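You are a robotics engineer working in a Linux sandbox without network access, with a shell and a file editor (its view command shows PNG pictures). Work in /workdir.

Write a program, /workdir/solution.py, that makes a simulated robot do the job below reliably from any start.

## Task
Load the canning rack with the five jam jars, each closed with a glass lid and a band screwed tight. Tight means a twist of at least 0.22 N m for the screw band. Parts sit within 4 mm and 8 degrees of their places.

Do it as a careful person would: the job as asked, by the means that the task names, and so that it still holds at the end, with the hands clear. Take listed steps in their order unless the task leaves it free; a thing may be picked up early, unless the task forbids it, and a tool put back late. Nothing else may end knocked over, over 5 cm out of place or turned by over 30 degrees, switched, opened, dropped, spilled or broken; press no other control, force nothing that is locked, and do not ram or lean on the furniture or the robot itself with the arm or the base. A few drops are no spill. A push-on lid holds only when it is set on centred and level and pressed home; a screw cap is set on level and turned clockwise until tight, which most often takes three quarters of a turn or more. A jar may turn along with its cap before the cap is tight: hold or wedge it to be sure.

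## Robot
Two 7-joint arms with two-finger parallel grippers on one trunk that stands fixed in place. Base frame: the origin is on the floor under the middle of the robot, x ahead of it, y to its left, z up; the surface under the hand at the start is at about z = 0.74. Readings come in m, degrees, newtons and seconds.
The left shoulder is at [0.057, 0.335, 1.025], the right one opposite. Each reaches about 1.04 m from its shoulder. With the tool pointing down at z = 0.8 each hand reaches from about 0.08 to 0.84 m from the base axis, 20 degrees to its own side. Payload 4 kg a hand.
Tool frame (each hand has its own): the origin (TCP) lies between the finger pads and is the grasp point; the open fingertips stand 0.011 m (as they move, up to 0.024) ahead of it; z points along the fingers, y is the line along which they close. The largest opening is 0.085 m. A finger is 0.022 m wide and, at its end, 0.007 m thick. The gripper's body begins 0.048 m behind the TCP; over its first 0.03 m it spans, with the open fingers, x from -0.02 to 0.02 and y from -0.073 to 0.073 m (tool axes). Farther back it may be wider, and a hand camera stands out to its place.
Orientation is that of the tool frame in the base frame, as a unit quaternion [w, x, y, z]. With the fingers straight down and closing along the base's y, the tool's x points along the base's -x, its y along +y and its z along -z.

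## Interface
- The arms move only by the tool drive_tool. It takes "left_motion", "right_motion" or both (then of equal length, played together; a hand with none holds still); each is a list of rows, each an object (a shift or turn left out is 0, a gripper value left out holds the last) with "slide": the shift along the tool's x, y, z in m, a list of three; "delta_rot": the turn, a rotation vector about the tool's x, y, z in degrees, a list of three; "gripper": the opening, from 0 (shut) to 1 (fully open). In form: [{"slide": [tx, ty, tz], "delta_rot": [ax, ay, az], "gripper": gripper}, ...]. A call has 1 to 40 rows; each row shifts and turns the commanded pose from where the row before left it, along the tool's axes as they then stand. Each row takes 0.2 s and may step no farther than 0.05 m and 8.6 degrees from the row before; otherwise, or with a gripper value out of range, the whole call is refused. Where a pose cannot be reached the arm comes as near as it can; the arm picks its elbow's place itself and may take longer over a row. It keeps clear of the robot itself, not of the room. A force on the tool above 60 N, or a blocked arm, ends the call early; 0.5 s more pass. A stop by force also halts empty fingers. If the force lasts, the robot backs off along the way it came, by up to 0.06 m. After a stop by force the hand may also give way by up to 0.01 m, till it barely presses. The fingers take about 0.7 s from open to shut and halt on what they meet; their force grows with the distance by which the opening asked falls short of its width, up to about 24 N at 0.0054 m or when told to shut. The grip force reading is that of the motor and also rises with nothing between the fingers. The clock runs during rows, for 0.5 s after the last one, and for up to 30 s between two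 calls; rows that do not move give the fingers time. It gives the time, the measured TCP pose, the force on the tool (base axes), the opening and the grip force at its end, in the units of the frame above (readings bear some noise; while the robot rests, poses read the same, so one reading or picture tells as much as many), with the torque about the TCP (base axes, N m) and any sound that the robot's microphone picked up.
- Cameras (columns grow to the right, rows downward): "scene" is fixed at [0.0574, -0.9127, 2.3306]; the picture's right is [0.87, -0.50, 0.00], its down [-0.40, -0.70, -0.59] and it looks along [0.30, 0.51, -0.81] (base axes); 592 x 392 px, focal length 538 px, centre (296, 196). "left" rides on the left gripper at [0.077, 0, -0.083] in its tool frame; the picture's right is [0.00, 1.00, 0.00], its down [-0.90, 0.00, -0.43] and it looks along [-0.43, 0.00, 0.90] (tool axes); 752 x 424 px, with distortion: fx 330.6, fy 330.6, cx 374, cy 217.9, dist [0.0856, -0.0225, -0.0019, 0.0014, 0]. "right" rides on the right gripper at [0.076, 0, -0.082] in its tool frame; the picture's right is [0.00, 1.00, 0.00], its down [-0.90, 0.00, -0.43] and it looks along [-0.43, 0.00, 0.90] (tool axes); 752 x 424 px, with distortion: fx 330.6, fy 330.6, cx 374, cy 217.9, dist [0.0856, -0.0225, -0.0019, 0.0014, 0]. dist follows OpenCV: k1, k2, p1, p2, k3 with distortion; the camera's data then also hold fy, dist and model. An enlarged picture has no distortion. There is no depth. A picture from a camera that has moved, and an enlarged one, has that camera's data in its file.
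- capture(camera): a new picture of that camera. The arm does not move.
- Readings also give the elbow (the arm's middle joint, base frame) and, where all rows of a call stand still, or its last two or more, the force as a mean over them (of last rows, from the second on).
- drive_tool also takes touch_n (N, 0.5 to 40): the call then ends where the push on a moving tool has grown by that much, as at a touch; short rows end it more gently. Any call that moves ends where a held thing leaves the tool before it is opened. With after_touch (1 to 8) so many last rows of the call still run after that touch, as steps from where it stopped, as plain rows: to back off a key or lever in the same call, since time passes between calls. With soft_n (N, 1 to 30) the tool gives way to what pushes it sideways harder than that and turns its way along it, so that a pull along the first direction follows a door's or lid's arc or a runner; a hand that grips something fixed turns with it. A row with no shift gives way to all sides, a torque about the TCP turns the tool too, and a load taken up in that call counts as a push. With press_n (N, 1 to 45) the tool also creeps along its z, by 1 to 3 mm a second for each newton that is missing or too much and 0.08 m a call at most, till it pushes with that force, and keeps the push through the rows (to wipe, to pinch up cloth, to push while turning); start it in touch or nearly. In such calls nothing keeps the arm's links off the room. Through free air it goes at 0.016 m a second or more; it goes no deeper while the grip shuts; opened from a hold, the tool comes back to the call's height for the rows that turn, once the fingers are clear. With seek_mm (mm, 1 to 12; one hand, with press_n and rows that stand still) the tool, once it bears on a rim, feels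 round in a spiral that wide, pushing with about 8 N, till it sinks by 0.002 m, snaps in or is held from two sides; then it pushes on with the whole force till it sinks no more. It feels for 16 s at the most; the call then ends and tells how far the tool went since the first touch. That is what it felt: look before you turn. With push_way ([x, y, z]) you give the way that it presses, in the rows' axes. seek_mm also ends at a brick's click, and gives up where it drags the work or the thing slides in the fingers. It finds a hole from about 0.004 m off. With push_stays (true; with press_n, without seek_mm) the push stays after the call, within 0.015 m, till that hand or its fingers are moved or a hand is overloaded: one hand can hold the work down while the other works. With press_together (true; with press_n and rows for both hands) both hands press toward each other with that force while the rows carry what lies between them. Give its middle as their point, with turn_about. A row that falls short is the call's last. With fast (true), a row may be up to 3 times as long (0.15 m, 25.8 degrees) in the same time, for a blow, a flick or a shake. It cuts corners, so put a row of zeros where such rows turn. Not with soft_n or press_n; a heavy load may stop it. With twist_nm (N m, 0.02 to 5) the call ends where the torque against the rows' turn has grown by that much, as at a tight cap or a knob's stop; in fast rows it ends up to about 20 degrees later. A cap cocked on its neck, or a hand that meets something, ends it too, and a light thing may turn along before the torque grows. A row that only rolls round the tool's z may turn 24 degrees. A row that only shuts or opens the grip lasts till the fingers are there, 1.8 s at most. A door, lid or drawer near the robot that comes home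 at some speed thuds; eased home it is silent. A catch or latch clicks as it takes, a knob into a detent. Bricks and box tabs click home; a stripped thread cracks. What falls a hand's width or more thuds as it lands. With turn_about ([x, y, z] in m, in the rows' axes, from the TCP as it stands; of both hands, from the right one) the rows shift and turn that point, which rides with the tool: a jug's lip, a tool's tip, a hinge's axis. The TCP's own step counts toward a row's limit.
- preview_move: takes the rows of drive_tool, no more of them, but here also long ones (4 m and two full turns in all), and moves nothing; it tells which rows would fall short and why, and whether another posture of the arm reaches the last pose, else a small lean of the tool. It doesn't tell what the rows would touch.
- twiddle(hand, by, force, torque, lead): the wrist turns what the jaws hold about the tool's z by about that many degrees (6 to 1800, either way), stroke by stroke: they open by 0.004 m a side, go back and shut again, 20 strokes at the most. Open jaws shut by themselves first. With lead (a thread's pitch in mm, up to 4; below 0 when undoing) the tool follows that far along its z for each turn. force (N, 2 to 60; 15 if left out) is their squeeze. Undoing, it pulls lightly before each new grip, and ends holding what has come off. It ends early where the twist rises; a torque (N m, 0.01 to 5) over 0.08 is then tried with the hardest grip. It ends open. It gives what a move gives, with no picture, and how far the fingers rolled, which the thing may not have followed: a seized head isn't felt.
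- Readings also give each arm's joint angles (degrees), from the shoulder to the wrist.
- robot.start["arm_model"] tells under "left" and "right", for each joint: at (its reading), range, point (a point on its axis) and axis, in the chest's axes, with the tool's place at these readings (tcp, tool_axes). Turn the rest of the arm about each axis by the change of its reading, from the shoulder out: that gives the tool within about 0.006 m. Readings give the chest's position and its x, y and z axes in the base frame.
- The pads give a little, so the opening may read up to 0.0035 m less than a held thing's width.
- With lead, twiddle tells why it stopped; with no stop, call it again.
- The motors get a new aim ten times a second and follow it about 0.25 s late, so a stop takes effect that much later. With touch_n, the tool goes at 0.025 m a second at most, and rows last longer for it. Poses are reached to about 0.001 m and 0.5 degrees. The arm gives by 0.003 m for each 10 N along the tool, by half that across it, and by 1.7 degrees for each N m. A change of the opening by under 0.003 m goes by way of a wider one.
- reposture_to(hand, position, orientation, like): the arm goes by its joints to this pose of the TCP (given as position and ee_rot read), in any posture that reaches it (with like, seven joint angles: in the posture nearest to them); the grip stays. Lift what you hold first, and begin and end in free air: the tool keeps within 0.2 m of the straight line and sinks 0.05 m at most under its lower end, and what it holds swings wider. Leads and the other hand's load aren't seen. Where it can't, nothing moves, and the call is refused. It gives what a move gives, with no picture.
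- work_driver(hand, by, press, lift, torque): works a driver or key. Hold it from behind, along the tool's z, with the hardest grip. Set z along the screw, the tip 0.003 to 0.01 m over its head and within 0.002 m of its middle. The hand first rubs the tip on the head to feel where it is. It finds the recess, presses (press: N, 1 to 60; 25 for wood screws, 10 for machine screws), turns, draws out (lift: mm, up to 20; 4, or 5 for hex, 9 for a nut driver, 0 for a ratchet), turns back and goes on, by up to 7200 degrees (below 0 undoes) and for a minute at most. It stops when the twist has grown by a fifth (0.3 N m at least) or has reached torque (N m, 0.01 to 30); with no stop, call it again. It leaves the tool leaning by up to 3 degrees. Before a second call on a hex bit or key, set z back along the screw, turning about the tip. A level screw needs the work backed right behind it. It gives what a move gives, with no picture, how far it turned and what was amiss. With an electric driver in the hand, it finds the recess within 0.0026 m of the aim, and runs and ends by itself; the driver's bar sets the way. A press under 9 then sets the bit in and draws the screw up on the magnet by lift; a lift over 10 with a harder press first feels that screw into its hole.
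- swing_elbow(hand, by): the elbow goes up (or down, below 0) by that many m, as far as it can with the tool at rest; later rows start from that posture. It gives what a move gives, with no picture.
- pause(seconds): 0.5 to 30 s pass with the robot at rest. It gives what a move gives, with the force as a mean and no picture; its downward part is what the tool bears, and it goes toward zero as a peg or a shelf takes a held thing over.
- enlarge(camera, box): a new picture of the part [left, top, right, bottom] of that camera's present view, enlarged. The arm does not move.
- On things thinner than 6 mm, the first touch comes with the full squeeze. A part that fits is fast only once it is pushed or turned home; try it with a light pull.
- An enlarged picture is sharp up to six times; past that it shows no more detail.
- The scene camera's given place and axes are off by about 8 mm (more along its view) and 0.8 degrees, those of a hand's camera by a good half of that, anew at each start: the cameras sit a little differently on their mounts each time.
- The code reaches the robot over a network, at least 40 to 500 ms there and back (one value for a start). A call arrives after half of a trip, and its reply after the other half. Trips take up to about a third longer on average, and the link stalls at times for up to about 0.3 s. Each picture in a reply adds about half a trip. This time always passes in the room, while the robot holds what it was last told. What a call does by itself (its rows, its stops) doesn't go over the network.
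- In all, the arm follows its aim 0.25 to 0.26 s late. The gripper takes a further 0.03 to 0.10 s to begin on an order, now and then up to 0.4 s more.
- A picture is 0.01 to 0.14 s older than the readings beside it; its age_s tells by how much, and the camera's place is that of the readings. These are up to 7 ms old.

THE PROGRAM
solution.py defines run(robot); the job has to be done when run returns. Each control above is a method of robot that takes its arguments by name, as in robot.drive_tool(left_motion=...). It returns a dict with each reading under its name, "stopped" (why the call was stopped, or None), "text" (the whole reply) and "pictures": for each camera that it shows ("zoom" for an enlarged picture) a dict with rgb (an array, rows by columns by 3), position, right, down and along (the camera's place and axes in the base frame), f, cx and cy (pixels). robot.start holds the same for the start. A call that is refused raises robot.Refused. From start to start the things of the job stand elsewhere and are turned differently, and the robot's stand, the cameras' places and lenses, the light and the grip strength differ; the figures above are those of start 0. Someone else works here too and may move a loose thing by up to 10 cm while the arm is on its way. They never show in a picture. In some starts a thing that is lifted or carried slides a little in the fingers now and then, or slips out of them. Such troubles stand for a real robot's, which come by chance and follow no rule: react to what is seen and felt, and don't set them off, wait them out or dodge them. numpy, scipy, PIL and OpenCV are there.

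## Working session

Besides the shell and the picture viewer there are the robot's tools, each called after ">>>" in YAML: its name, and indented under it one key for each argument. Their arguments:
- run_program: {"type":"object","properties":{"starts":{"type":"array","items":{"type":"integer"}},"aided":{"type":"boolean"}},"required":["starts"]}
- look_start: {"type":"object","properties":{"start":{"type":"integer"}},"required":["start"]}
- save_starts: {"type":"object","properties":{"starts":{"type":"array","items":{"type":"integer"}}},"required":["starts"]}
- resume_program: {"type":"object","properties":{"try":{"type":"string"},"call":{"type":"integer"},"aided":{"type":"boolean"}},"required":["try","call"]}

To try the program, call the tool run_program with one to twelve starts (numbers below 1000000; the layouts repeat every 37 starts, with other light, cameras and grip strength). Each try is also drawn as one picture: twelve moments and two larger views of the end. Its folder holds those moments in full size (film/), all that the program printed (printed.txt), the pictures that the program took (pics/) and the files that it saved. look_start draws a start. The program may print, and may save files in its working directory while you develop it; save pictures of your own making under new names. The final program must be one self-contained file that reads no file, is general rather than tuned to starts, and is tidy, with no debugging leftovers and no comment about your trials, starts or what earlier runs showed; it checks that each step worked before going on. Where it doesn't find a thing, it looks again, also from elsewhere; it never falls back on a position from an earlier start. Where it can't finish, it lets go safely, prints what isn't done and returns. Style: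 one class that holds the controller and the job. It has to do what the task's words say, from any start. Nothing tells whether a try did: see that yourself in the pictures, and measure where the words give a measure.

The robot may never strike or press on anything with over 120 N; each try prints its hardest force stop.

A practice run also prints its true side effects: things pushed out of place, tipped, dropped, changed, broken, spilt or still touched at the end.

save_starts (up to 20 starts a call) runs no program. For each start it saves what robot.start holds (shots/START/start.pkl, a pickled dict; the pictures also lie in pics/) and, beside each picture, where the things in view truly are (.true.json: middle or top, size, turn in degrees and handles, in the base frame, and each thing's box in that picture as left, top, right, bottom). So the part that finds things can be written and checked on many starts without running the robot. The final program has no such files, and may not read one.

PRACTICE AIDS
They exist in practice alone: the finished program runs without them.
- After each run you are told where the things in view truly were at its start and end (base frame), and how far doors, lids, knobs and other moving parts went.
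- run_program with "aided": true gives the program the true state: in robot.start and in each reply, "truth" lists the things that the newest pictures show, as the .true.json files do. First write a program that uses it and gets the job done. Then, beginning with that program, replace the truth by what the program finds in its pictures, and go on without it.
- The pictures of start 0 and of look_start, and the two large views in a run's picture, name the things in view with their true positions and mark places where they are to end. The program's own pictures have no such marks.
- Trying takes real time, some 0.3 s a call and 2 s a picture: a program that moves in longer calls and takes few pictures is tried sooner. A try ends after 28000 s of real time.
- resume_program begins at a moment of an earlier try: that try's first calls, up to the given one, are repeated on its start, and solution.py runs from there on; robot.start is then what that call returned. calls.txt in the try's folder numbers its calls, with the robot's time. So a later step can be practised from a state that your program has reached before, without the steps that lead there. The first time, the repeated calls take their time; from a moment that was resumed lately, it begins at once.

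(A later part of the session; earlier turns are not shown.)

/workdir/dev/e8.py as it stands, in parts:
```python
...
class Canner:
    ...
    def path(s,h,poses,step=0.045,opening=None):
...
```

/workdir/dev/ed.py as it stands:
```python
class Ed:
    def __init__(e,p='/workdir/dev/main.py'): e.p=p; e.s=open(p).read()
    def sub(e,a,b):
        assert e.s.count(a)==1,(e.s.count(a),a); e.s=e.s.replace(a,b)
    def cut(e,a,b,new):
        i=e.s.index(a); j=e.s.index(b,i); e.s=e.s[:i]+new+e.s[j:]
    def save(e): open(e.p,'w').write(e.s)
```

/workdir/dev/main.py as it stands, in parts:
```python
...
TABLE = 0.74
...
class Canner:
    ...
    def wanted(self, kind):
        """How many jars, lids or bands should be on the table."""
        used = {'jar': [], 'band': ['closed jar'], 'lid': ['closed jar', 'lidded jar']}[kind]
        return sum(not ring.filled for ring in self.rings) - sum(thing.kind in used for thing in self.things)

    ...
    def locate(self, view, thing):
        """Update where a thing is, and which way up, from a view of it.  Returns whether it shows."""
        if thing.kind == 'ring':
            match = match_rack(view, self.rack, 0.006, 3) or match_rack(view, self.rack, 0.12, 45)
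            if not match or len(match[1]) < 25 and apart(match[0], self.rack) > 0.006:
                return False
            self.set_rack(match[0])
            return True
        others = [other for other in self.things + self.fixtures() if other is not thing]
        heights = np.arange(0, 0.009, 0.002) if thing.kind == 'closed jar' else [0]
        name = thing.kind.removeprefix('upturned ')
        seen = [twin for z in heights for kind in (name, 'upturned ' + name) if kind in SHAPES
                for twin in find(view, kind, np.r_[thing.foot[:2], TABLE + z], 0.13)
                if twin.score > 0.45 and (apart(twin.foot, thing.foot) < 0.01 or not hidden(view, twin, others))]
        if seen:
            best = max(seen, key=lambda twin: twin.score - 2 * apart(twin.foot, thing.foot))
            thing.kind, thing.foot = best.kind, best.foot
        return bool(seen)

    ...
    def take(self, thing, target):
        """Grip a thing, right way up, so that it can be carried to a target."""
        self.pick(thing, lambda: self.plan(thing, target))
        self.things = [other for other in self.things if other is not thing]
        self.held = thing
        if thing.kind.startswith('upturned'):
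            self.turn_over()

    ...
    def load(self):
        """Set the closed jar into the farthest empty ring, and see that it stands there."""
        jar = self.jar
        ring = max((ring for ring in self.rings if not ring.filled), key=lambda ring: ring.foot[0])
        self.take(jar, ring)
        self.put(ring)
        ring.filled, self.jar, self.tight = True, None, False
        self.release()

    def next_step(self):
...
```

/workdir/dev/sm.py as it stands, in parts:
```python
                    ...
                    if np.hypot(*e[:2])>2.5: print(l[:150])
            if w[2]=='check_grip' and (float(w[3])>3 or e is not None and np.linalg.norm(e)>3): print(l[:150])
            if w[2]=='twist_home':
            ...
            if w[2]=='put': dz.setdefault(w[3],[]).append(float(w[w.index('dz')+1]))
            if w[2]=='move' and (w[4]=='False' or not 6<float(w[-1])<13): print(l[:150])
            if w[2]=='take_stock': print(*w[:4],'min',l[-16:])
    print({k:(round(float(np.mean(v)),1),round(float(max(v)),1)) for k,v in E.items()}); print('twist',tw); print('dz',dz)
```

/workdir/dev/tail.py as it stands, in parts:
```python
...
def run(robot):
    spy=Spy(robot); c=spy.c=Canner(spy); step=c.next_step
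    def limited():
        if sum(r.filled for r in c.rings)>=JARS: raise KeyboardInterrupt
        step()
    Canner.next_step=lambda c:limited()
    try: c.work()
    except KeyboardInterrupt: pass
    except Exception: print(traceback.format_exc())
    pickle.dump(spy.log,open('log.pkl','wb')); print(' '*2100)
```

```bash
cd /workdir; python dev/sm.py 022; grep -E "fallen|righting" runs/022_start5/printed.txt | sed 's/np.float64//g; s/array//g' | cut -c1-190; tail -16 runs/022_start5/printed.txt | cut -c1-170 | head -12
```

```text
## runs/022_start5
35 517.1 take_stock 13 min ned band', 0.8)]
49 546.6 take_stock 13 min ned band', 0.8)]
62 576.9 take_stock 13 min ned band', 0.8)]
76 625.3 check_grip 4 [-0.0498  0.      0.0413] 60.7 
80 633.6 move touch True [-0.2, 1.0, -3.4] short 14.0
97 665.5 take_stock 14 min ned band', 0.8)]
111 690.6 take_stock 14 min ned band', 0.8)]
124 722.2 take_stock 14 min ned band', 0.8)]
138 768.4 check_grip 4 [-0.0103  0.      0.0156] 55.5 err [ 0.8  1.1 -0.8] tilt 1 yaw 179.0
141 775.8 move touch True [-0.8, 0.1, 1.0] short 23.0
158 807.5 take_stock 15 min ned band', 0.8)]
171 835.2 move touch True [-0.4, -0.4, -2.5] short 19.8
200 930.0 check_grip 4 [-0.0049 -0.      0.0269] 0.2 err [ 0.2 -0.1 -0.8] tilt 1 yaw 105.0
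303 1183.4 move touch True [0.6, -0.7, -3.5] short 19.7
336 1238.3 check_grip 4 [-0.0031  0.      0.0242] 0.0 err [ 0.1 -2.  -0.7] tilt 0 yaw 162.0
377 1348.3 locate closed jar True [0.339  0.2025 0.742 ] err [1.  2.5 2. ] tilt 0 yaw 18.0
383 1358.9 check_grip 4 [-0.0047 -0.      0.0915] 0.0 err [-1.4 -0.2 -1.9] tilt 1 yaw 5.0
410 1404.2 move touch True [-0.5, -0.7, -2.5] short 20.1
445 1469.5 move touch True [0.2, -0.3, -0.3] short 22.1
450 1474.1 check_grip 4 [-0.      0.      0.0232] -5.7 err [-1.2  0.5 -0.6] tilt 7 yaw -112.0
522 1628.6 move touch True [0.4, -0.4, -2.7] short 19.8
600 1800.9 locate closed jar True [0.338  0.2053 0.742 ] err [1.  2.3 2. ] tilt 0 yaw -94.0
602 1802.6 locate closed jar True [0.3382 0.2053 0.742 ] err [1.2 2.3 2. ] tilt 0 yaw -94.0
636 1855.4 move touch True [-0.4, 0.5, -3.3] short 19.9
714 2034.0 locate closed jar True [0.3392 0.204  0.742 ] err [1.2 3.  2. ] tilt 0 yaw 146.0
720 2044.8 check_grip 0 [-0.0005  0.      0.0886] 0.0 err [-0.1  3.   1.6] tilt 0 yaw 159.0
{'jar': (0.8, 1.7), 'lidded': (1.2, 2.0), 'closed': (1.4, 3.2), 'ring': (0.7, 0.9), 'lid': (1.3, 1.8), 'band': (0.6, 1.0)}
twist [(1, 0.45), (1, 0.49), (1, 0.54), (1, 0.43), (1, 0.51)]
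dz {'lid': [1.2, 0.1, 0.4, 0.3, -0.2], 'band': [0.4, -1.5, -0.9, -0.5, -0.8], 'closed': [0.3, -1.4, 0.1, 2.1, 2.1]}
68 596.7 find_fallen jar namespace(kind='jar', foot=([0.2941, 0.264 , 0.7675]), axis=([ 0.9541, -0.2993, -0.0114]), score=(0.9937399147987496))
68 596.7 plan_righting ((14.824063976695378), 'left', ([  0.3484,   0.247 ,   0.7768, -16.8109, -30.    ]), (60.65580214887379))
130 742.8 find_fallen band namespace(kind='band', foot=([ 0.3707, -0.3972,  0.7671]), axis=([ 0.9842, -0.1766, -0.0084]), score=(0.9639142737206122))
130 742.8 plan_righting ((10.573600654789255), 'right', ([  0.3878,  -0.4003,   0.7764, -11.168 , -35.    ]), (55.47967152772989))
695 1984.7 reposture left [ 0.69  0.61  1.15  5.   90.  ] [-38.3, 29.7, -0.1, 110.5, 40.3, -57.8, -24.4]
700 2004.1 take_hold left jar [  0.3367   0.2071   0.7796 -70.      75.    ] 0.0541 [0.3, -0.9, -1.0] [-50.3, 77.8, -8.4, 136.4, 102.2, -55.4, 31.8] [   0.29  -81.2    66
701 2005.8 take_hold right band [  0.339    0.2      0.8365 -30.       0.    ] 0.0558 [0.0, -0.2, -0.2] [68.3, 50.4, 12.7, 68.3, -10.9, 62.5, -85.5] [ 0.62 -0.   62.5  92
704 2010.4 twist_home True -49 -78 [0.03, -0.03, 0.51] [-0.2, -0.6, 0.0] band err [ 1. -1.  0.] tilt 0 yaw 145.0 jar err [ 1. -1.  0.] tilt 0 yaw 20.0
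709 2027.2 reposture left [0.38 0.58 0.97 0.   0.  ] [-38.5, 17.7, -0.4, 100.1, 0.2, 62.1, 37.9]
712 2032.2 locate closed jar True [0.3387 0.2025 0.74  ] err [0.7 1.5 0. ] tilt 0 yaw 146.0
714 2034.0 locate closed jar True [0.3392 0.204  0.742 ] err [1.2 3.  2. ] tilt 0 yaw 146.0
717 2040.2 take_hold right closed jar [ 0.3392  0.204   0.8297 62.2062  0.    ] 0.0561 [2.0, -0.9, 0.2] [58.2, 51.3, -8.8, 67.5, 7.9, 61.6, -5.0] [ 0.62 -0.   62.22  0.15
720 2044.8 locate ring True [0.464  0.1611 0.745 ] err [0.1 0.9 0. ] tilt 0 yaw 5.0
720 2044.8 check_grip 0 [-0.0005  0.      0.0886] 0.0 err [-0.1  3.   1.6] tilt 0 yaw 159.0
726 2055.0 move touch True [0.2, 1.1, -3.0] short 11.8
727 2056.0 put closed jar [ 0.4641  0.1616  0.8354 75.5662  0.    ] dz 2.1 err [0.8 3.2 2.1] tilt 0 yaw 158.0 [1.8, 3.1, -3.9]
```

```bash
cd /workdir && python - <<'E'
import sys; sys.path.insert(0,'dev')
from ed import Ed
e=Ed()
e.sub("heights = np.arange(0, 0.009, 0.002) if thing.kind == 'closed jar' else [0]","heights = np.arange(0, 0.009, 0.008 if self.tight else 0.002) if thing.kind == 'closed jar' else [0]")
e.sub("""        self.take(jar, ring)
""","""        self.take(jar, ring)
        if jar.foot[2] > TABLE + 0.004:
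            self.tight = False
            raise RuntimeError('the band stands too high to be screwed down')
""")
e.sub("Set the closed jar into the farthest empty ring, and see that it stands there.","Set the closed jar into the farthest empty ring.")
e.save()
e=Ed('dev/tail.py')
e.sub("print(' '*2100)","import resource; print(' '*2100,'rss',resource.getrusage(0).ru_maxrss//1000,'cpu',round(resource.getrusage(0).ru_utime),'left',c.wanted('jar'))")
e.save()
e=Ed('dev/sm.py')
e.sub("not 6<float(w[-1])<13)","not (6<float(w[-1])<13 or 18<float(w[-1])<22))")
e.sub("if w[2]=='take_stock': print(*w[:4],'min',l[-16:])","if w[2]=='take_stock' and w[3]!='15' or w[2] in('find_fallen','plan_righting'): print(l[:60 if w[2]=='take_stock' else 200])")
e.sub("(float(w[3])>3 or e is not None and np.linalg.norm(e)>3)","(e is not None and np.linalg.norm(e)>2.5 or abs(float(l.split(']')[1].split()[0])%5-2.5)<1.5)")
e.save()
E
rm -rf runs/00[3-9]* runs/01[0-3]*/pics; cat dev/main.py dev/tail.py > solution.py; python -c "import solution"; cp dev/main.py dev/main_v3.py
```

```text
(no output)
```

>>> run_program:
  starts: [4,8,9,10,11,13,14,15,16,17]
  aided: true

```text
start 4: the program ran to its end; ended at 1077 s after 542 calls; force stops 0; side effects: none; picture: runs/023_start4/film.png
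truly, at the start (base frame, m): canning rack middle [0.61, 0.05, 0.757], turned -90.0 degrees; apricot jam jar middle [0.408, 0.191, 0.783], turned -130.0 degrees; glass jar lid middle [0.399, 0.012, 0.748], turned -87.0 degrees; apricot jam jar middle [0.606, 0.437, 0.783], turned 132.0 degrees; glass jar lid middle [0.286, -0.058, 0.748], turned -176.0 degrees; apricot jam jar middle [0.636, 0.334, 0.783], turned 175.0 degrees; glass jar lid middle [0.419, -0.118, 0.748], turned 161.0 degrees; apricot jam jar middle [0.609, 0.228, 0.783], turned -52.0 degrees; glass jar lid middle [0.564, -0.111, 0.748], turned 16.0 degrees; apricot jam jar middle [0.457, 0.402, 0.783], turned -54.0 degrees; glass jar lid middle [0.428, -0.394, 0.748], turned -24.0 degrees; screw band middle [0.522, -0.273, 0.752], turned 83.0 degrees; screw band middle [0.532, -0.403, 0.752], turned 32.0 degrees; screw band middle [0.748, -0.349, 0.752], turned -156.0 degrees; screw band middle [0.736, -0.128, 0.752], turned -164.0 degrees; screw band middle [0.638, -0.209, 0.752], turned 146.0 degrees
truly, at the end (base frame, m): canning rack middle [0.61, 0.05, 0.757], turned -90.0 degrees; apricot jam jar middle [0.68, 0.051, 0.788], turned -157.0 degrees; glass jar lid middle [0.68, 0.052, 0.832], turned -94.0 degrees; apricot jam jar middle [0.552, 0.008, 0.788], turned 54.0 degrees; glass jar lid middle [0.632, 0.116, 0.832], turned -161.0 degrees; apricot jam jar middle [0.553, 0.09, 0.788], turned 141.0 degrees; glass jar lid middle [0.632, -0.017, 0.832], turned 138.0 degrees; apricot jam jar middle [0.632, 0.117, 0.788], turned -120.0 degrees; glass jar lid middle [0.553, 0.09, 0.832], turned 23.0 degrees; apricot jam jar middle [0.632, -0.017, 0.788], turned -140.0 degrees; glass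 jar lid middle [0.552, 0.008, 0.832], turned 4.0 degrees; screw band middle [0.632, 0.117, 0.831], turned 156.0 degrees; screw band middle [0.632, -0.017, 0.831], turned 85.0 degrees; screw band middle [0.553, 0.09, 0.831], turned -96.0 degrees; screw band middle [0.552, 0.008, 0.831], turned -121.0 degrees; screw band middle [0.68, 0.051, 0.831], turned -156.0 degrees
7.7 move touch True [-0.4, -0.3, -2.7] short 9.8
534 1058.7 put closed jar [ 0.5532  0.0089  0.833  34.7212  0.    ] dz 0.1 err [0.6 0.1 0.1] tilt 0 yaw -121.0 [1.0, 1.3, -3.8]
540 1071.2 locate ring True [0.6799 0.051  0.745 ] err [-0.1  1.   0. ] tilt 0 yaw -90.0
540 1071.2 inspect_rack [True, True, True, True, True]
Done: five jars are closed tight and stand in the rack.
                                                                                                                                                                                                                                                                                                                                                                                                                                                                                                                                                                                                                                                                                                                                                                                                                                                                                                                                                                                                                                                                                                                                                                                                                                                                                                                                                                                                                                                                                                                                                                                                                                                                                                                  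                                                                                                                                                                                                                                                                                                                                                                                                                                                                   rss 262 cpu 23 left 0

start 8: the program ran to its end; ended at 1232 s after 600 calls; force stops 0; side effects: none; picture: runs/023_start8/film.png
truly, at the start (base frame, m): canning rack middle [0.636, 0.069, 0.757], turned -86.0 degrees; apricot jam jar middle [0.662, 0.253, 0.783], turned 30.0 degrees; glass jar lid middle [0.766, -0.249, 0.748], turned 87.0 degrees; apricot jam jar middle [0.377, 0.187, 0.783], turned 117.0 degrees; glass jar lid middle [0.515, -0.21, 0.748], turned 32.0 degrees; apricot jam jar middle [0.396, 0.31, 0.783], turned -102.0 degrees; glass jar lid middle [0.377, -0.102, 0.748], turned -124.0 degrees; apricot jam jar middle [0.592, 0.524, 0.783], turned -78.0 degrees; glass jar lid middle [0.616, -0.165, 0.748], turned -161.0 degrees; apricot jam jar middle [0.738, 0.382, 0.783], turned 90.0 degrees; glass jar lid middle [0.784, -0.145, 0.748], turned 176.0 degrees; screw band middle [0.628, -0.36, 0.752], turned 42.0 degrees; screw band middle [0.368, -0.238, 0.752], turned 147.0 degrees; screw band middle [0.493, -0.131, 0.752], turned -86.0 degrees; screw band middle [0.437, 0.018, 0.752], turned -109.0 degrees; screw band middle [0.856, -0.253, 0.752], turned 5.0 degrees
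truly, at the end (base frame, m): canning rack middle [0.636, 0.069, 0.757], turned -86.0 degrees; apricot jam jar middle [0.704, 0.074, 0.788], turned -8.0 degrees; glass jar lid middle [0.581, 0.023, 0.832], turned 78.0 degrees; apricot jam jar middle [0.661, 0.004, 0.788], turned 157.0 degrees; glass jar lid middle [0.661, 0.004, 0.832], turned 95.0 degrees; apricot jam jar middle [0.581, 0.023, 0.788], turned 177.0 degrees; glass jar lid middle [0.703, 0.074, 0.832], turned -117.0 degrees; apricot jam jar middle [0.576, 0.103, 0.788], turned -140.0 degrees; glass jar lid middle [0.652, 0.137, 0.832], turned -135.0 degrees; apricot jam jar middle [0.65, 0.137, 0.788], turned 40.0 degrees; glass jar lid middle [0.576, 0.103, 0.832], turned -152.0 degrees; screw band middle [0.65, 0.137, 0.831], turned 120.0 degrees; screw band middle [0.581, 0.023, 0.831], turned 167.0 degrees; screw band middle [0.661, 0.004, 0.831], turned 20.0 degrees; screw band middle [0.704, 0.074, 0.831], turned -74.0 degrees; screw band middle [0.576, 0.103, 0.831], turned 74.0 degrees
.8 move touch True [0.3, 0.5, -3.2] short 9.9
592 1214.9 put closed jar [ 0.5767  0.1051  0.8336 55.2645  0.    ] dz -0.1 err [ 0.7  2.2 -0.1] tilt 0 yaw 74.0 [-1.2, 1.4, -3.1]
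598 1227.1 locate ring True [0.7048 0.074  0.745 ] err [-1.  -0.5  0. ] tilt 0 yaw -86.0
598 1227.1 inspect_rack [True, True, True, True, True]
Done: five jars are closed tight and stand in the rack.
                                                                                                                                                                                                                                                                                                                                                                                                                                                                                                                                                                                                                                                                                                                                                                                                                                                                                                                                                                                                                                                                                                                                                                                                                                                                                                                                                                                                                                                                                                                                                                                                                                                                                                                                                                                                                                                                                                                                                                                                                                                                                                                                                                                     rss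 309 cpu 46 left 0

start 9: the program ran to its end; ended at 1139 s after 599 calls; force stops 0; side effects: none; picture: runs/023_start9/film.png
truly, at the start (base frame, m): canning rack middle [0.682, 0.03, 0.757], turned -79.0 degrees; apricot jam jar middle [0.413, 0.274, 0.783], turned 2.0 degrees; glass jar lid middle [0.462, -0.006, 0.748], turned -135.0 degrees; apricot jam jar middle [0.583, 0.221, 0.783], turned 1.0 degrees; glass jar lid middle [0.492, -0.439, 0.748], turned -150.0 degrees; apricot jam jar middle [0.725, 0.5, 0.783], turned 126.0 degrees; glass jar lid middle [0.441, -0.355, 0.748], turned -122.0 degrees; apricot jam jar middle [0.506, 0.08, 0.783], turned -155.0 degrees; glass jar lid middle [0.597, -0.182, 0.748], turned 9.0 degrees; apricot jam jar middle [0.641, 0.311, 0.783], turned 72.0 degrees; glass jar lid middle [0.688, -0.376, 0.748], turned -116.0 degrees; screw band middle [0.838, -0.346, 0.752], turned 4.0 degrees; screw band middle [0.436, -0.198, 0.752], turned 72.0 degrees; screw band middle [0.821, -0.145, 0.752], turned -94.0 degrees; screw band middle [0.615, -0.257, 0.752], turned 177.0 degrees; screw band middle [0.706, -0.178, 0.752], turned -59.0 degrees
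truly, at the end (base frame, m): canning rack middle [0.682, 0.03, 0.757], turned -79.0 degrees; apricot jam jar middle [0.69, 0.099, 0.788], turned -13.0 degrees; glass jar lid middle [0.716, -0.031, 0.832], turned 157.0 degrees; apricot jam jar middle [0.715, -0.031, 0.788], turned -115.0 degrees; glass jar lid middle [0.619, 0.059, 0.832], turned -83.0 degrees; apricot jam jar middle [0.618, 0.059, 0.788], turned 86.0 degrees; glass jar lid middle [0.75, 0.043, 0.832], turned -68.0 degrees; apricot jam jar middle [0.749, 0.043, 0.788], turned -151.0 degrees; glass jar lid middle [0.632, -0.021, 0.832], turned -48.0 degrees; apricot jam jar middle [0.633, -0.021, 0.788], turned -47.0 degrees; glass jar lid middle [0.69, 0.098, 0.832], turned -66.0 degrees; screw band middle [0.618, 0.059, 0.831], turned 102.0 degrees; screw band middle [0.749, 0.043, 0.831], turned 146.0 degrees; screw band middle [0.633, -0.021, 0.831], turned -160.0 degrees; screw band middle [0.69, 0.099, 0.831], turned -56.0 degrees; screw band middle [0.715, -0.031, 0.831], turned -64.0 degrees
0.4 move touch True [-0.1, 0.6, -2.0] short 10.1
591 1121.3 put closed jar [ 0.6194  0.0605  0.8328 65.1164  0.    ] dz 0.0 err [0.5 1.3 0. ] tilt 0 yaw 102.0 [-0.8, 0.5, -2.1]
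597 1133.3 locate ring True [0.7509 0.0421 0.745 ] err [ 0.  -0.4  0. ] tilt 0 yaw -79.0
597 1133.3 inspect_rack [True, True, True, True, True]
Done: five jars are closed tight and stand in the rack.
                                                                                                                                                                                                                                                                                                                                                                                                                                                                                                                                                                                                                                                                                                                                                                                                                                                                                                                                                                                                                                                                                                                                                                                                                                                                                                                                                                                                                                                                                                                                                                                                                                                                                                                                                                                                                                                                                                                                                                                                                                                                                                                                                                                     rss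 262 cpu 30 left 0

start 10: the program ran to its end; ended at 1143 s after 570 calls; force stops 0; side effects: none; picture: runs/023_start10/film.png
truly, at the start (base frame, m): canning rack middle [0.599, 0.166, 0.757], turned -87.0 degrees; apricot jam jar middle [0.501, 0.452, 0.783], turned 2.0 degrees; glass jar lid middle [0.438, -0.289, 0.748], turned -51.0 degrees; apricot jam jar middle [0.621, 0.37, 0.783], turned 8.0 degrees; glass jar lid middle [0.41, 0.195, 0.748], turned -6.0 degrees; apricot jam jar middle [0.702, 0.51, 0.783], turned 115.0 degrees; glass jar lid middle [0.677, -0.351, 0.748], turned 165.0 degrees; apricot jam jar middle [0.45, 0.576, 0.783], turned 121.0 degrees; glass jar lid middle [0.727, -0.018, 0.748], turned -88.0 degrees; apricot jam jar middle [0.46, 0.341, 0.783], turned 107.0 degrees; glass jar lid middle [0.392, 0.104, 0.748], turned -99.0 degrees; screw band middle [0.816, -0.043, 0.752], turned -148.0 degrees; screw band middle [0.698, -0.143, 0.752], turned 52.0 degrees; screw band middle [0.424, -0.095, 0.752], turned 15.0 degrees; screw band middle [0.772, 0.09, 0.752], turned -168.0 degrees; screw band middle [0.6, -0.134, 0.752], turned 105.0 degrees
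truly, at the end (base frame, m): canning rack middle [0.599, 0.166, 0.757], turned -87.0 degrees; apricot jam jar middle [0.617, 0.233, 0.788], turned -80.0 degrees; glass jar lid middle [0.616, 0.233, 0.832], turned -59.0 degrees; apricot jam jar middle [0.668, 0.17, 0.788], turned -23.0 degrees; glass jar lid middle [0.622, 0.1, 0.832], turned -49.0 degrees; apricot jam jar middle [0.545, 0.121, 0.788], turned 12.0 degrees; glass jar lid middle [0.542, 0.203, 0.832], turned -143.0 degrees; apricot jam jar middle [0.541, 0.203, 0.788], turned 58.0 degrees; glass jar lid middle [0.544, 0.121, 0.832], turned -148.0 degrees; apricot jam jar middle [0.623, 0.099, 0.788], turned 41.0 degrees; glass jar lid middle [0.668, 0.169, 0.832], turned -88.0 degrees; screw band middle [0.541, 0.203, 0.831], turned -82.0 degrees; screw band middle [0.617, 0.233, 0.831], turned 90.0 degrees; screw band middle [0.668, 0.17, 0.831], turned 68.0 degrees; screw band middle [0.545, 0.121, 0.831], turned 154.0 degrees; screw band middle [0.623, 0.099, 0.831], turned 131.0 degrees
2042  0.8346 63.0484 10.    ] dz 0.3 err [0.7 1.8 0.3] tilt 0 yaw -82.0 [-0.5, -0.6, -2.5]
566 1133.6 locate ring True [0.6692 0.1692 0.745 ] err [ 0.3 -0.1  0. ] tilt 0 yaw -87.0
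568 1136.9 locate ring True [0.6691 0.1694 0.745 ] err [0.2 0.1 0. ] tilt 0 yaw -87.0
568 1136.9 inspect_rack [True, True, True, True, True]
Done: five jars are closed tight and stand in the rack.
                                                                                                                                                                                                                                                                                                                                                                                                                                                                                                                                                                                                                                                                                                                                                                                                                                                                                                                                                                                                                                                                                                                                                                                                                                                                                                                                                                                                                                                                                                                                                                                                                                                                                                                                                                                                                                                                                                                                                                                                                                                                                                                                                                                     rss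 258 cpu 29 left 0

start 11: the program ran to its end; ended at 1134 s after 568 calls; force stops 0; side effects: none; picture: runs/023_start11/film.png
truly, at the start (base frame, m): canning rack middle [0.637, 0.075, 0.757], turned -99.0 degrees; apricot jam jar middle [0.495, 0.424, 0.783], turned -98.0 degrees; glass jar lid middle [0.431, 0.087, 0.748], turned 12.0 degrees; apricot jam jar middle [0.741, 0.308, 0.783], turned 173.0 degrees; glass jar lid middle [0.434, -0.477, 0.748], turned -176.0 degrees; apricot jam jar middle [0.654, 0.287, 0.783], turned -13.0 degrees; glass jar lid middle [0.361, -0.245, 0.748], turned -123.0 degrees; apricot jam jar middle [0.452, 0.239, 0.783], turned 81.0 degrees; glass jar lid middle [0.557, -0.205, 0.748], turned -47.0 degrees; apricot jam jar middle [0.663, 0.416, 0.783], turned 91.0 degrees; glass jar lid middle [0.567, -0.425, 0.748], turned -44.0 degrees; screw band middle [0.607, -0.113, 0.752], turned -139.0 degrees; screw band middle [0.435, -0.33, 0.752], turned -72.0 degrees; screw band middle [0.392, -0.105, 0.752], turned 9.0 degrees; screw band middle [0.651, -0.275, 0.752], turned 150.0 degrees; screw band middle [0.866, -0.327, 0.752], turned -161.0 degrees
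truly, at the end (base frame, m): canning rack middle [0.637, 0.075, 0.757], turned -99.0 degrees; apricot jam jar middle [0.574, 0.042, 0.788], turned 159.0 degrees; glass jar lid middle [0.705, 0.063, 0.832], turned 5.0 degrees; apricot jam jar middle [0.647, 0.005, 0.788], turned 86.0 degrees; glass jar lid middle [0.573, 0.041, 0.832], turned -164.0 degrees; apricot jam jar middle [0.705, 0.064, 0.788], turned -47.0 degrees; glass jar lid middle [0.666, 0.136, 0.832], turned -110.0 degrees; apricot jam jar middle [0.667, 0.136, 0.788], turned 45.0 degrees; glass jar lid middle [0.647, 0.003, 0.832], turned -65.0 degrees; apricot jam jar middle [0.587, 0.123, 0.788], turned 26.0 degrees; glass jar lid middle [0.588, 0.122, 0.832], turned -9.0 degrees; screw band middle [0.667, 0.136, 0.831], turned -115.0 degrees; screw band middle [0.647, 0.005, 0.831], turned -40.0 degrees; screw band middle [0.705, 0.064, 0.831], turned 63.0 degrees; screw band middle [0.587, 0.123, 0.831], turned -150.0 degrees; screw band middle [0.574, 0.042, 0.831], turned -136.0 degrees
5.2 move touch True [0.8, 0.6, -2.6] short 10.2
560 1116.2 put closed jar [ 0.5743  0.0423  0.8339 26.0812  0.    ] dz 0.1 err [1.3 0.8 0.1] tilt 0 yaw -136.0 [-0.1, 0.4, -2.2]
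566 1128.3 locate ring True [0.7056 0.0634 0.745 ] err [-0.5 -0.5  0. ] tilt 0 yaw -99.0
566 1128.3 inspect_rack [True, True, True, True, True]
Done: five jars are closed tight and stand in the rack.
                                                                                                                                                                                                                                                                                                                                                                                                                                                                                                                                                                                                                                                                                                                                                                                                                                                                                                                                                                                                                                                                                                                                                                                                                                                                                                                                                                                                                                                                                                                                                                                                                                                                                                                                                                                                                                                                                                                                                                                                                                                                                                                                                                                     rss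 262 cpu 25 left 0

start 13: the program ran to its end; ended at 1139 s after 638 calls; force stops 0; side effects: none; picture: runs/023_start13/film.png
truly, at the start (base frame, m): canning rack middle [0.61, 0.028, 0.757], turned -90.0 degrees; apricot jam jar middle [0.434, 0.001, 0.783], turned -78.0 degrees; glass jar lid middle [0.353, -0.352, 0.748], turned 57.0 degrees; apricot jam jar middle [0.835, 0.333, 0.783], turned 31.0 degrees; glass jar lid middle [0.507, -0.393, 0.748], turned 134.0 degrees; apricot jam jar middle [0.551, 0.242, 0.783], turned 105.0 degrees; glass jar lid middle [0.552, -0.213, 0.748], turned -55.0 degrees; apricot jam jar middle [0.771, 0.103, 0.783], turned 7.0 degrees; glass jar lid middle [0.417, -0.107, 0.748], turned 12.0 degrees; apricot jam jar middle [0.687, 0.252, 0.783], turned -101.0 degrees; glass jar lid middle [0.527, -0.129, 0.748], turned -44.0 degrees; screw band middle [0.456, -0.301, 0.752], turned 25.0 degrees; screw band middle [0.652, -0.307, 0.752], turned -52.0 degrees; screw band middle [0.778, -0.13, 0.752], turned 29.0 degrees; screw band middle [0.767, -0.342, 0.752], turned 160.0 degrees; screw band middle [0.622, -0.432, 0.752], turned 145.0 degrees
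truly, at the end (base frame, m): canning rack middle [0.61, 0.027, 0.757], turned -90.0 degrees; apricot jam jar middle [0.679, 0.026, 0.788], turned 142.0 degrees; glass jar lid middle [0.553, -0.014, 0.832], turned 63.0 degrees; apricot jam jar middle [0.553, -0.014, 0.788], turned 8.0 degrees; glass jar lid middle [0.552, 0.069, 0.832], turned 153.0 degrees; apricot jam jar middle [0.63, -0.039, 0.788], turned 40.0 degrees; glass jar lid middle [0.63, 0.094, 0.832], turned -35.0 degrees; apricot jam jar middle [0.552, 0.068, 0.788], turned -50.0 degrees; glass jar lid middle [0.679, 0.025, 0.832], turned -118.0 degrees; apricot jam jar middle [0.63, 0.094, 0.788], turned -140.0 degrees; glass jar lid middle [0.629, -0.039, 0.832], turned -71.0 degrees; screw band middle [0.679, 0.026, 0.831], turned -72.0 degrees; screw band middle [0.63, -0.039, 0.831], turned -8.0 degrees; screw band middle [0.553, -0.014, 0.831], turned 71.0 degrees; screw band middle [0.552, 0.068, 0.831], turned -149.0 degrees; screw band middle [0.63, 0.094, 0.831], turned -133.0 degrees
9 1120.6 move touch True [-0.2, 0.0, -2.1] short 9.8
630 1121.4 put closed jar [ 0.5537 -0.014   0.8325 32.9531  0.    ] dz 0.1 err [0.9 1.5 0.1] tilt 1 yaw 71.0 [0.6, -0.3, -3.2]
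636 1132.8 locate ring True [0.6807 0.0269 0.745 ] err [0.7 0.1 0. ] tilt 0 yaw -90.0
636 1132.8 inspect_rack [True, True, True, True, True]
Done: five jars are closed tight and stand in the rack.
                                                                                                                                                                                                                                                                                                                                                                                                                                                                                                                                                                                                                                                                                                                                                                                                                                                                                                                                                                                                                                                                                                                                                                                                                                                                                                                                                                                                                                                                                                                                                                                                                                                                                                                                                                                                                                                                                                                                                                                                                                                                                                                                                                                     rss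 270 cpu 31 left 0

start 14: the program ran to its end; ended at 991 s after 520 calls; force stops 0; side effects: none; picture: runs/023_start14/film.png
truly, at the start (base frame, m): canning rack middle [0.641, 0.096, 0.757], turned -91.0 degrees; apricot jam jar middle [0.463, 0.292, 0.783], turned 127.0 degrees; glass jar lid middle [0.562, -0.085, 0.748], turned 25.0 degrees; apricot jam jar middle [0.432, 0.167, 0.783], turned -170.0 degrees; glass jar lid middle [0.48, -0.138, 0.748], turned 179.0 degrees; apricot jam jar middle [0.554, 0.359, 0.783], turned 177.0 degrees; glass jar lid middle [0.546, -0.243, 0.748], turned 10.0 degrees; apricot jam jar middle [0.821, 0.212, 0.783], turned 70.0 degrees; glass jar lid middle [0.471, 0.094, 0.748], turned -1.0 degrees; apricot jam jar middle [0.677, 0.311, 0.783], turned -144.0 degrees; glass jar lid middle [0.866, 0.025, 0.748], turned -68.0 degrees; screw band middle [0.675, -0.358, 0.752], turned -115.0 degrees; screw band middle [0.427, -0.278, 0.752], turned -99.0 degrees; screw band middle [0.854, -0.218, 0.752], turned 6.0 degrees; screw band middle [0.743, -0.168, 0.752], turned -167.0 degrees; screw band middle [0.647, -0.262, 0.752], turned -58.0 degrees
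truly, at the end (base frame, m): canning rack middle [0.641, 0.096, 0.757], turned -91.0 degrees; apricot jam jar middle [0.66, 0.028, 0.788], turned 54.0 degrees; glass jar lid middle [0.662, 0.163, 0.832], turned 21.0 degrees; apricot jam jar middle [0.663, 0.163, 0.788], turned 171.0 degrees; glass jar lid middle [0.662, 0.028, 0.832], turned 148.0 degrees; apricot jam jar middle [0.584, 0.137, 0.788], turned 118.0 degrees; glass jar lid middle [0.584, 0.138, 0.832], turned 24.0 degrees; apricot jam jar middle [0.582, 0.055, 0.788], turned 42.0 degrees; glass jar lid middle [0.711, 0.096, 0.832], turned -4.0 degrees; apricot jam jar middle [0.71, 0.095, 0.788], turned -175.0 degrees; glass jar lid middle [0.582, 0.054, 0.832], turned -180.0 degrees; screw band middle [0.584, 0.137, 0.831], turned -48.0 degrees; screw band middle [0.71, 0.095, 0.831], turned -38.0 degrees; screw band middle [0.582, 0.055, 0.831], turned 33.0 degrees; screw band middle [0.663, 0.163, 0.831], turned -93.0 degrees; screw band middle [0.66, 0.028, 0.831], turned 7.0 degrees
.0
511 973.3 move touch True [1.5, 0.5, -2.0] short 10.1
512 974.1 put closed jar [ 0.5828  0.0558  0.8328 36.5222  0.    ] dz 0.2 err [0.7 0.3 0.2] tilt 1 yaw 33.0 [1.3, 0.3, -2.2]
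518 986.1 locate ring True [0.7114 0.0963 0.745 ] err [0.4 0.8 0. ] tilt 0 yaw -91.0
518 986.1 inspect_rack [True, True, True, True, True]
Done: five jars are closed tight and stand in the rack.
                                                                                                                                                                                                                                                                                                                                                                                                                                                                                                                                                                                                                                                                                                                                                                                                                                                                                                                                                                                                                                                                                                                                                                                                                                                                                                                                                                                                                                                                                                                                                                                                                                                                                                                                                                                                                                                                                                                                                                                                                                                                                                                                                                                     rss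 268 cpu 24 left 0

start 15: the program ran to its end; ended at 1119 s after 529 calls; force stops 0; side effects: none; picture: runs/023_start15/film.png
truly, at the start (base frame, m): canning rack middle [0.615, 0.151, 0.757], turned -180.0 degrees; apricot jam jar middle [0.794, 0.253, 0.783], turned 78.0 degrees; glass jar lid middle [0.545, -0.248, 0.748], turned -166.0 degrees; apricot jam jar middle [0.721, 0.467, 0.783], turned -120.0 degrees; glass jar lid middle [0.436, -0.146, 0.748], turned -103.0 degrees; apricot jam jar middle [0.393, 0.224, 0.783], turned -20.0 degrees; glass jar lid middle [0.709, -0.015, 0.748], turned -9.0 degrees; apricot jam jar middle [0.642, 0.347, 0.783], turned -108.0 degrees; glass jar lid middle [0.819, 0.037, 0.748], turned 123.0 degrees; apricot jam jar middle [0.438, 0.45, 0.783], turned -1.0 degrees; glass jar lid middle [0.462, 0.002, 0.748], turned 108.0 degrees; screw band middle [0.735, -0.133, 0.752], turned 4.0 degrees; screw band middle [0.581, -0.391, 0.752], turned 6.0 degrees; screw band middle [0.834, -0.23, 0.752], turned 157.0 degrees; screw band middle [0.631, -0.103, 0.752], turned 49.0 degrees; screw band middle [0.65, -0.293, 0.752], turned -37.0 degrees
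truly, at the end (base frame, m): canning rack middle [0.615, 0.151, 0.757], turned -180.0 degrees; apricot jam jar middle [0.548, 0.128, 0.788], turned 96.0 degrees; glass jar lid middle [0.614, 0.08, 0.832], turned -156.0 degrees; apricot jam jar middle [0.614, 0.081, 0.788], turned 167.0 degrees; glass jar lid middle [0.654, 0.208, 0.832], turned -116.0 degrees; apricot jam jar middle [0.681, 0.13, 0.788], turned -36.0 degrees; glass jar lid middle [0.572, 0.208, 0.832], turned -14.0 degrees; apricot jam jar middle [0.654, 0.209, 0.788], turned -172.0 degrees; glass jar lid middle [0.548, 0.127, 0.832], turned 127.0 degrees; apricot jam jar middle [0.573, 0.208, 0.788], turned -51.0 degrees; glass jar lid middle [0.681, 0.13, 0.832], turned 112.0 degrees; screw band middle [0.654, 0.209, 0.831], turned 46.0 degrees; screw band middle [0.573, 0.208, 0.831], turned 101.0 degrees; screw band middle [0.548, 0.128, 0.831], turned -83.0 degrees; screw band middle [0.681, 0.13, 0.831], turned 88.0 degrees; screw band middle [0.614, 0.081, 0.831], turned 19.0 degrees
27 108.4482   0.    ] dz -0.2 err [-0.2  0.7 -0.2] tilt 0 yaw -83.0 [-0.3, 0.1, -3.2]
525 1108.7 locate ring True [0.6143 0.0813 0.745 ] err [-1.1  0.3  0. ] tilt 0 yaw -180.0
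527 1112.2 locate ring True [0.614  0.0814 0.745 ] err [-1.3  0.4  0. ] tilt 0 yaw -180.0
527 1112.2 inspect_rack [True, True, True, True, True]
Done: five jars are closed tight and stand in the rack.
                                                                                                                                                                                                                                                                                                                                                                                                                                                                                                                                                                                                                                                                                                                                                                                                                                                                                                                                                                                                                                                                                                                                                                                                                                                                                                                                                                                                                                                                                                                                                                                                                                                                                                                                                                                                                                                                                                                                                                                                                                                                                                                                                                                     rss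 268 cpu 24 left 0

start 16: the program ran to its end; ended at 1060 s after 536 calls; force stops 0; side effects: none; picture: runs/023_start16/film.png
truly, at the start (base frame, m): canning rack middle [0.62, 0.137, 0.757], turned 88.0 degrees; apricot jam jar middle [0.476, 0.302, 0.783], turned 161.0 degrees; glass jar lid middle [0.672, -0.087, 0.748], turned -7.0 degrees; apricot jam jar middle [0.429, 0.192, 0.783], turned 99.0 degrees; glass jar lid middle [0.447, 0.119, 0.748], turned 176.0 degrees; apricot jam jar middle [0.488, 0.527, 0.783], turned 19.0 degrees; glass jar lid middle [0.741, -0.302, 0.748], turned 6.0 degrees; apricot jam jar middle [0.668, 0.339, 0.783], turned 19.0 degrees; glass jar lid middle [0.591, -0.37, 0.748], turned -153.0 degrees; apricot jam jar middle [0.518, 0.432, 0.783], turned -57.0 degrees; glass jar lid middle [0.773, 0.098, 0.748], turned -102.0 degrees; screw band middle [0.576, -0.033, 0.752], turned -83.0 degrees; screw band middle [0.422, -0.095, 0.752], turned 179.0 degrees; screw band middle [0.716, -0.202, 0.752], turned 85.0 degrees; screw band middle [0.495, -0.184, 0.752], turned -3.0 degrees; screw band middle [0.752, -0.089, 0.752], turned 116.0 degrees
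truly, at the end (base frame, m): canning rack middle [0.62, 0.137, 0.757], turned 88.0 degrees; apricot jam jar middle [0.675, 0.095, 0.788], turned -36.0 degrees; glass jar lid middle [0.675, 0.094, 0.832], turned -133.0 degrees; apricot jam jar middle [0.599, 0.205, 0.788], turned 80.0 degrees; glass jar lid middle [0.679, 0.178, 0.832], turned -173.0 degrees; apricot jam jar middle [0.549, 0.138, 0.788], turned -14.0 degrees; glass jar lid middle [0.596, 0.072, 0.832], turned 19.0 degrees; apricot jam jar middle [0.678, 0.177, 0.788], turned -13.0 degrees; glass jar lid middle [0.598, 0.206, 0.832], turned -113.0 degrees; apricot jam jar middle [0.595, 0.071, 0.788], turned -90.0 degrees; glass jar lid middle [0.549, 0.138, 0.832], turned -96.0 degrees; screw band middle [0.675, 0.095, 0.831], turned -177.0 degrees; screw band middle [0.678, 0.177, 0.831], turned -123.0 degrees; screw band middle [0.595, 0.071, 0.831], turned 132.0 degrees; screw band middle [0.599, 0.205, 0.831], turned 55.0 degrees; screw band middle [0.549, 0.138, 0.831], turned -150.0 degrees
4 move touch True [-0.8, -0.5, -1.9] short 10.2
528 1042.5 put closed jar [ 0.5494  0.1386  0.8325 88.9323  0.    ] dz 0.2 err [-0.4 -0.6  0.2] tilt 0 yaw -150.0 [-0.2, -0.4, -2.8]
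534 1054.4 locate ring True [0.5501 0.1397 0.745 ] err [0.1 1.  0. ] tilt 0 yaw 88.0
534 1054.4 inspect_rack [True, True, True, True, True]
Done: five jars are closed tight and stand in the rack.
                                                                                                                                                                                                                                                                                                                                                                                                                                                                                                                                                                                                                                                                                                                                                                                                                                                                                                                                                                                                                                                                                                                                                                                                                                                                                                                                                                                                                                                                                                                                                                                                                                                                                                                                                                                                                                                                                                                                                                                                                                                                                                                                                                                     rss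 271 cpu 24 left 0

start 17: the program ran to its end; ended at 1310 s after 636 calls; force stops 0; side effects: none; picture: runs/023_start17/film.png
truly, at the start (base frame, m): canning rack middle [0.675, -0.019, 0.757], turned -89.0 degrees; apricot jam jar middle [0.677, 0.21, 0.783], turned -133.0 degrees; glass jar lid middle [0.481, -0.338, 0.748], turned 22.0 degrees; apricot jam jar middle [0.552, 0.375, 0.783], turned -122.0 degrees; glass jar lid middle [0.493, -0.109, 0.748], turned -50.0 degrees; apricot jam jar middle [0.794, 0.273, 0.783], turned 5.0 degrees; glass jar lid middle [0.802, -0.231, 0.748], turned 138.0 degrees; apricot jam jar middle [0.546, 0.284, 0.783], turned 106.0 degrees; glass jar lid middle [0.598, -0.208, 0.748], turned -35.0 degrees; apricot jam jar middle [0.414, 0.085, 0.783], turned -17.0 degrees; glass jar lid middle [0.516, 0.083, 0.748], turned -13.0 degrees; screw band middle [0.747, -0.471, 0.752], turned 36.0 degrees; screw band middle [0.445, -0.2, 0.752], turned 1.0 degrees; screw band middle [0.678, -0.353, 0.752], turned -163.0 degrees; screw band middle [0.837, -0.401, 0.752], turned -75.0 degrees; screw band middle [0.466, -0.514, 0.752], turned -162.0 degrees
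truly, at the end (base frame, m): canning rack middle [0.675, -0.019, 0.757], turned -89.0 degrees; apricot jam jar middle [0.698, -0.087, 0.788], turned -178.0 degrees; glass jar lid middle [0.619, -0.063, 0.832], turned -126.0 degrees; apricot jam jar middle [0.617, 0.019, 0.788], turned -176.0 degrees; glass jar lid middle [0.698, -0.086, 0.832], turned -81.0 degrees; apricot jam jar middle [0.695, 0.048, 0.788], turned -35.0 degrees; glass jar lid middle [0.618, 0.018, 0.832], turned 163.0 degrees; apricot jam jar middle [0.619, -0.062, 0.788], turned 88.0 degrees; glass jar lid middle [0.695, 0.047, 0.832], turned -15.0 degrees; apricot jam jar middle [0.745, -0.018, 0.788], turned -61.0 degrees; glass jar lid middle [0.745, -0.017, 0.832], turned -64.0 degrees; screw band middle [0.619, -0.062, 0.831], turned 78.0 degrees; screw band middle [0.745, -0.018, 0.831], turned 19.0 degrees; screw band middle [0.698, -0.087, 0.831], turned -120.0 degrees; screw band middle [0.617, 0.019, 0.831], turned -4.0 degrees; screw band middle [0.695, 0.048, 0.831], turned -82.0 degrees
0.3 move touch True [0.8, 0.4, -2.5] short 9.9
628 1291.2 put closed jar [ 0.6186  0.021   0.8332 52.3503  0.    ] dz 0.0 err [0.9 1.4 0. ] tilt 0 yaw -4.0 [0.2, -1.2, -2.4]
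634 1303.6 locate ring True [ 0.7462 -0.0179  0.745 ] err [ 1.3 -0.4  0. ] tilt 0 yaw -89.0
634 1303.6 inspect_rack [True, True, True, True, True]
Done: five jars are closed tight and stand in the rack.
                                                                                                                                                                                                                                                                                                                                                                                                                                                                                                                                                                                                                                                                                                                                                                                                                                                                                                                                                                                                                                                                                                                                                                                                                                                                                                                                                                                                                                                                                                                                                                                                                                                                                                                                                                                                                                                                                                                                                                                                                                                                                                                                                                                     rss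 271 cpu 34 left 0
```

```bash
cd /workdir; python dev/sm.py 023 | grep -v "^dz" | cut -c1-175
```

```text
## runs/023_start10
233 464.4 locate closed jar True [ 0.4985 -0.0795  0.74  ] err [2.5 0.5 0. ] tilt 0 yaw 122.0
   ! 236 load/put/aim_at/sight/carry/rise drive_tool ['stopped in row 5 (right hand): the held thing left the tool; the commanded pose is now the measured one'] [-37.6, 17.6, 
At 471.7 s: stopped in row 5 (right hand): the held thing left the tool; the commanded pose is now the measured one
251 496.9 take_stock 10 [('closed jar', 0.92), ('jar', 0.84)
317 611.6 move touch True [-0.4, 1.2, 1.0] short 22.7
322 616.0 check_grip 4 [-0.0029 -0.      0.0235] -1.2 err [ 0.5 -0.3 -0.2] tilt 2 yaw -129.0
488 962.9 locate lid True [ 0.6797 -0.3505  0.74  ] err [2.7 0.5 0. ] tilt 0 yaw 165.0
{'jar': (1.1, 1.7), 'lid': (1.0, 2.7), 'band': (1.1, 2.0), 'lidded': (0.8, 1.2), 'closed': (1.1, 2.5), 'ring': (0.7, 1.6)}
twist [(1, 0.58), (1, 0.49), (1, 0.51), (1, 0.42), (1, 0.52)]
## runs/023_start11
266 524.3 locate lid True [ 0.4868 -0.2094  0.74  ] err [10.8  0.6  0. ] tilt 0 yaw -41.0
477 943.1 locate lid True [ 0.4366 -0.4771  0.74  ] err [ 2.6 -0.1  0. ] tilt 0 yaw -176.0
{'jar': (0.8, 1.5), 'lid': (2.1, 10.8), 'band': (1.1, 1.7), 'lidded': (0.8, 1.3), 'closed': (1.0, 2.2), 'ring': (1.0, 1.3)}
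twist [(1, 0.52), (1, 0.7), (1, 0.55), (1, 0.49), (1, 0.62)]
## runs/023_start13
82 136.5 move touch True [1.1, -0.3, 0.2] short 13.9
   ! 461 load/put/aim_at/sight/carry drive_tool ['stopped in row 5 (right hand): the held thing left the tool; the commanded pose is now the measured one'] [-39.4, 17.7, -1.4,
At 832.2 s: stopped in row 5 (right hand): the held thing left the tool; the commanded pose is now the measured one
474 857.0 take_stock 4 [('jar', 0.82), ('closed jar', 0.76),
476 862.4 locate closed jar True [0.4834 0.0716 0.74  ] err [-2.6  0.6 -2. ] tilt 7 yaw -143.0
484 872.0 check_grip 4 [-0.0042  0.      0.09  ] -0.1 err [-4.  -3.2 -3.9] tilt 6 yaw -147.0
489 877.6 move touch True [0.1, -0.5, -2.5] short 34.6
At 879.1 s: the closed jar does not go down at the ring
494 881.5 check_grip 4 [-0.0013 -0.      0.0886] 0.0 err [-1.8 -2.1 -2.5] tilt 2 yaw -140.0
515 916.4 take_stock 4 [('closed jar', 0.87), ('jar', 0.81),
{'jar': (0.8, 1.4), 'lid': (0.9, 1.6), 'band': (0.9, 1.3), 'lidded': (1.4, 1.8), 'closed': (1.2, 2.7), 'ring': (0.8, 1.1)}
twist [(3, 0.5), (1, 0.45), (1, 0.49), (1, 0.43), (1, 0.5)]
## runs/023_start14
91 165.3 locate closed jar True [0.3182 0.2005 0.742 ] err [-2.8 -0.5  0. ] tilt 0 yaw 158.0
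476 893.6 locate closed jar True [0.4153 0.1403 0.744 ] err [-2.7  0.3  2. ] tilt 0 yaw -84.0
{'jar': (0.8, 1.3), 'lid': (0.8, 1.4), 'band': (0.8, 1.6), 'lidded': (1.9, 2.2), 'closed': (1.3, 2.8), 'ring': (0.8, 1.6)}
twist [(1, 0.43), (1, 0.51), (1, 0.66), (1, 0.53), (1, 0.42)]
## runs/023_start15
{'lid': (0.9, 1.4), 'jar': (0.9, 1.3), 'band': (1.2, 1.6), 'lidded': (1.2, 1.7), 'closed': (0.8, 1.0), 'ring': (1.0, 1.5)}
twist [(1, 0.55), (1, 0.5), (1, 0.54), (1, 0.43), (1, 0.45)]
## runs/023_start16
196 361.8 move touch True [-0.8, 0.5, -0.7] short 15.5
{'jar': (0.8, 1.7), 'lid': (0.9, 1.3), 'band': (0.7, 1.0), 'lidded': (1.2, 1.6), 'closed': (1.0, 2.3), 'ring': (1.1, 1.4)}
twist [(1, 0.64), (3, 0.41), (1, 0.41), (1, 0.45), (1, 0.63)]
## runs/023_start17
   ! 256 put_lid_on/put/aim_at/sight/carry/rise drive_tool ['stopped in row 8 (right hand): the held thing left the tool; the commanded pose is now the measured one'] [-31.2, 
At 505.4 s: stopped in row 8 (right hand): the held thing left the tool; the commanded pose is now the measured one
270 530.4 take_stock 9 [('jar', 0.92), ('jar', 0.86), ('jar'
373 738.4 move touch True [-0.8, -0.2, -1.2] short 17.8
   ! 387 put_lid_on/put/aim_at/sight/carry/rise drive_tool ['stopped in row 8 (right hand): the held thing left the tool; the commanded pose is now the measured one'] [-33.7, 
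At 761.7 s: stopped in row 8 (right hand): the held thing left the tool; the commanded pose is now the measured one
401 785.8 take_stock 6 [('jar', 0.9), ('jar', 0.84), ('uptur
   ! 409 put_lid_on/take/turn_over/carry/rise drive_tool ['stopped in row 7 (left hand): the held thing left the tool; the commanded pose is now the measured one'] [49.4, 68.6
At 803.0 s: stopped in row 7 (left hand): the held thing left the tool; the commanded pose is now the measured one
423 832.1 take_stock 6 [('jar', 0.9), ('jar', 0.83), ('uptur
{'lid': (1.6, 2.2), 'jar': (1.0, 1.9), 'band': (1.1, 1.6), 'lidded': (1.0, 1.5), 'closed': (1.1, 2.1), 'ring': (1.2, 1.4)}
twist [(1, 0.45), (1, 0.55), (1, 0.56), (1, 0.52), (1, 0.59)]
## runs/023_start4
132 269.9 check_grip 4 [-0.0011 -0.      0.0619] -0.1 err [-1.9 -0.5 -1.9] tilt 0 yaw -104.0
326 644.1 check_grip 4 [-0.0028  0.      0.0895] 0.7 err [-2.6  0.4 -1.3] tilt 0 yaw 85.0
{'lid': (0.9, 1.3), 'jar': (0.6, 1.1), 'band': (0.7, 1.0), 'lidded': (0.9, 1.6), 'closed': (1.1, 2.2), 'ring': (0.7, 1.1)}
twist [(1, 0.43), (1, 0.41), (1, 0.5), (1, 0.48), (1, 0.41)]
## runs/023_start8
34 70.7 take_stock 14 [('jar', 0.81), ('jar', 0.81), ('jar',
48 101.1 take_stock 14 [('jar', 0.81), ('jar', 0.81), ('jar'
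   ! 349 load/put/aim_at/sight/carry drive_tool ['stopped in row 1 (left hand): the held thing left the tool; the commanded pose is now the measured one'] [41.7, 47.1, -22.9, 
At 732.0 s: stopped in row 1 (left hand): the held thing left the tool; the commanded pose is now the measured one
362 757.5 take_stock 7 [('closed jar', 0.82), ('jar', 0.74),
519 1058.9 check_grip 0 [-0.0033 -0.      0.0294] 10.0 err [1.4 0.6 2.1] tilt 1 yaw -139.0
{'jar': (0.8, 1.4), 'lid': (1.2, 2.0), 'band': (0.8, 1.3), 'lidded': (1.1, 1.3), 'closed': (0.9, 1.8), 'ring': (1.2, 1.9)}
twist [(1, 0.53), (1, 0.41), (1, 0.55), (1, 0.44), (1, 0.46)]
## runs/023_start9
   ! 43 make_room/set_down/carry/rise drive_tool ['stopped in row 4 (left hand): the held thing left the tool; the commanded pose is now the measured one'] [15.7, 41.4, -22.2,
At 87.0 s: stopped in row 4 (left hand): the held thing left the tool; the commanded pose is now the measured one
{'jar': (1.1, 1.5), 'ring': (0.7, 1.1), 'lid': (1.2, 2.3), 'band': (1.1, 1.5), 'lidded': (1.1, 2.4), 'closed': (1.0, 2.2)}
twist [(1, 0.45), (1, 0.54), (1, 0.42), (2, 0.48), (1, 0.48)]
```

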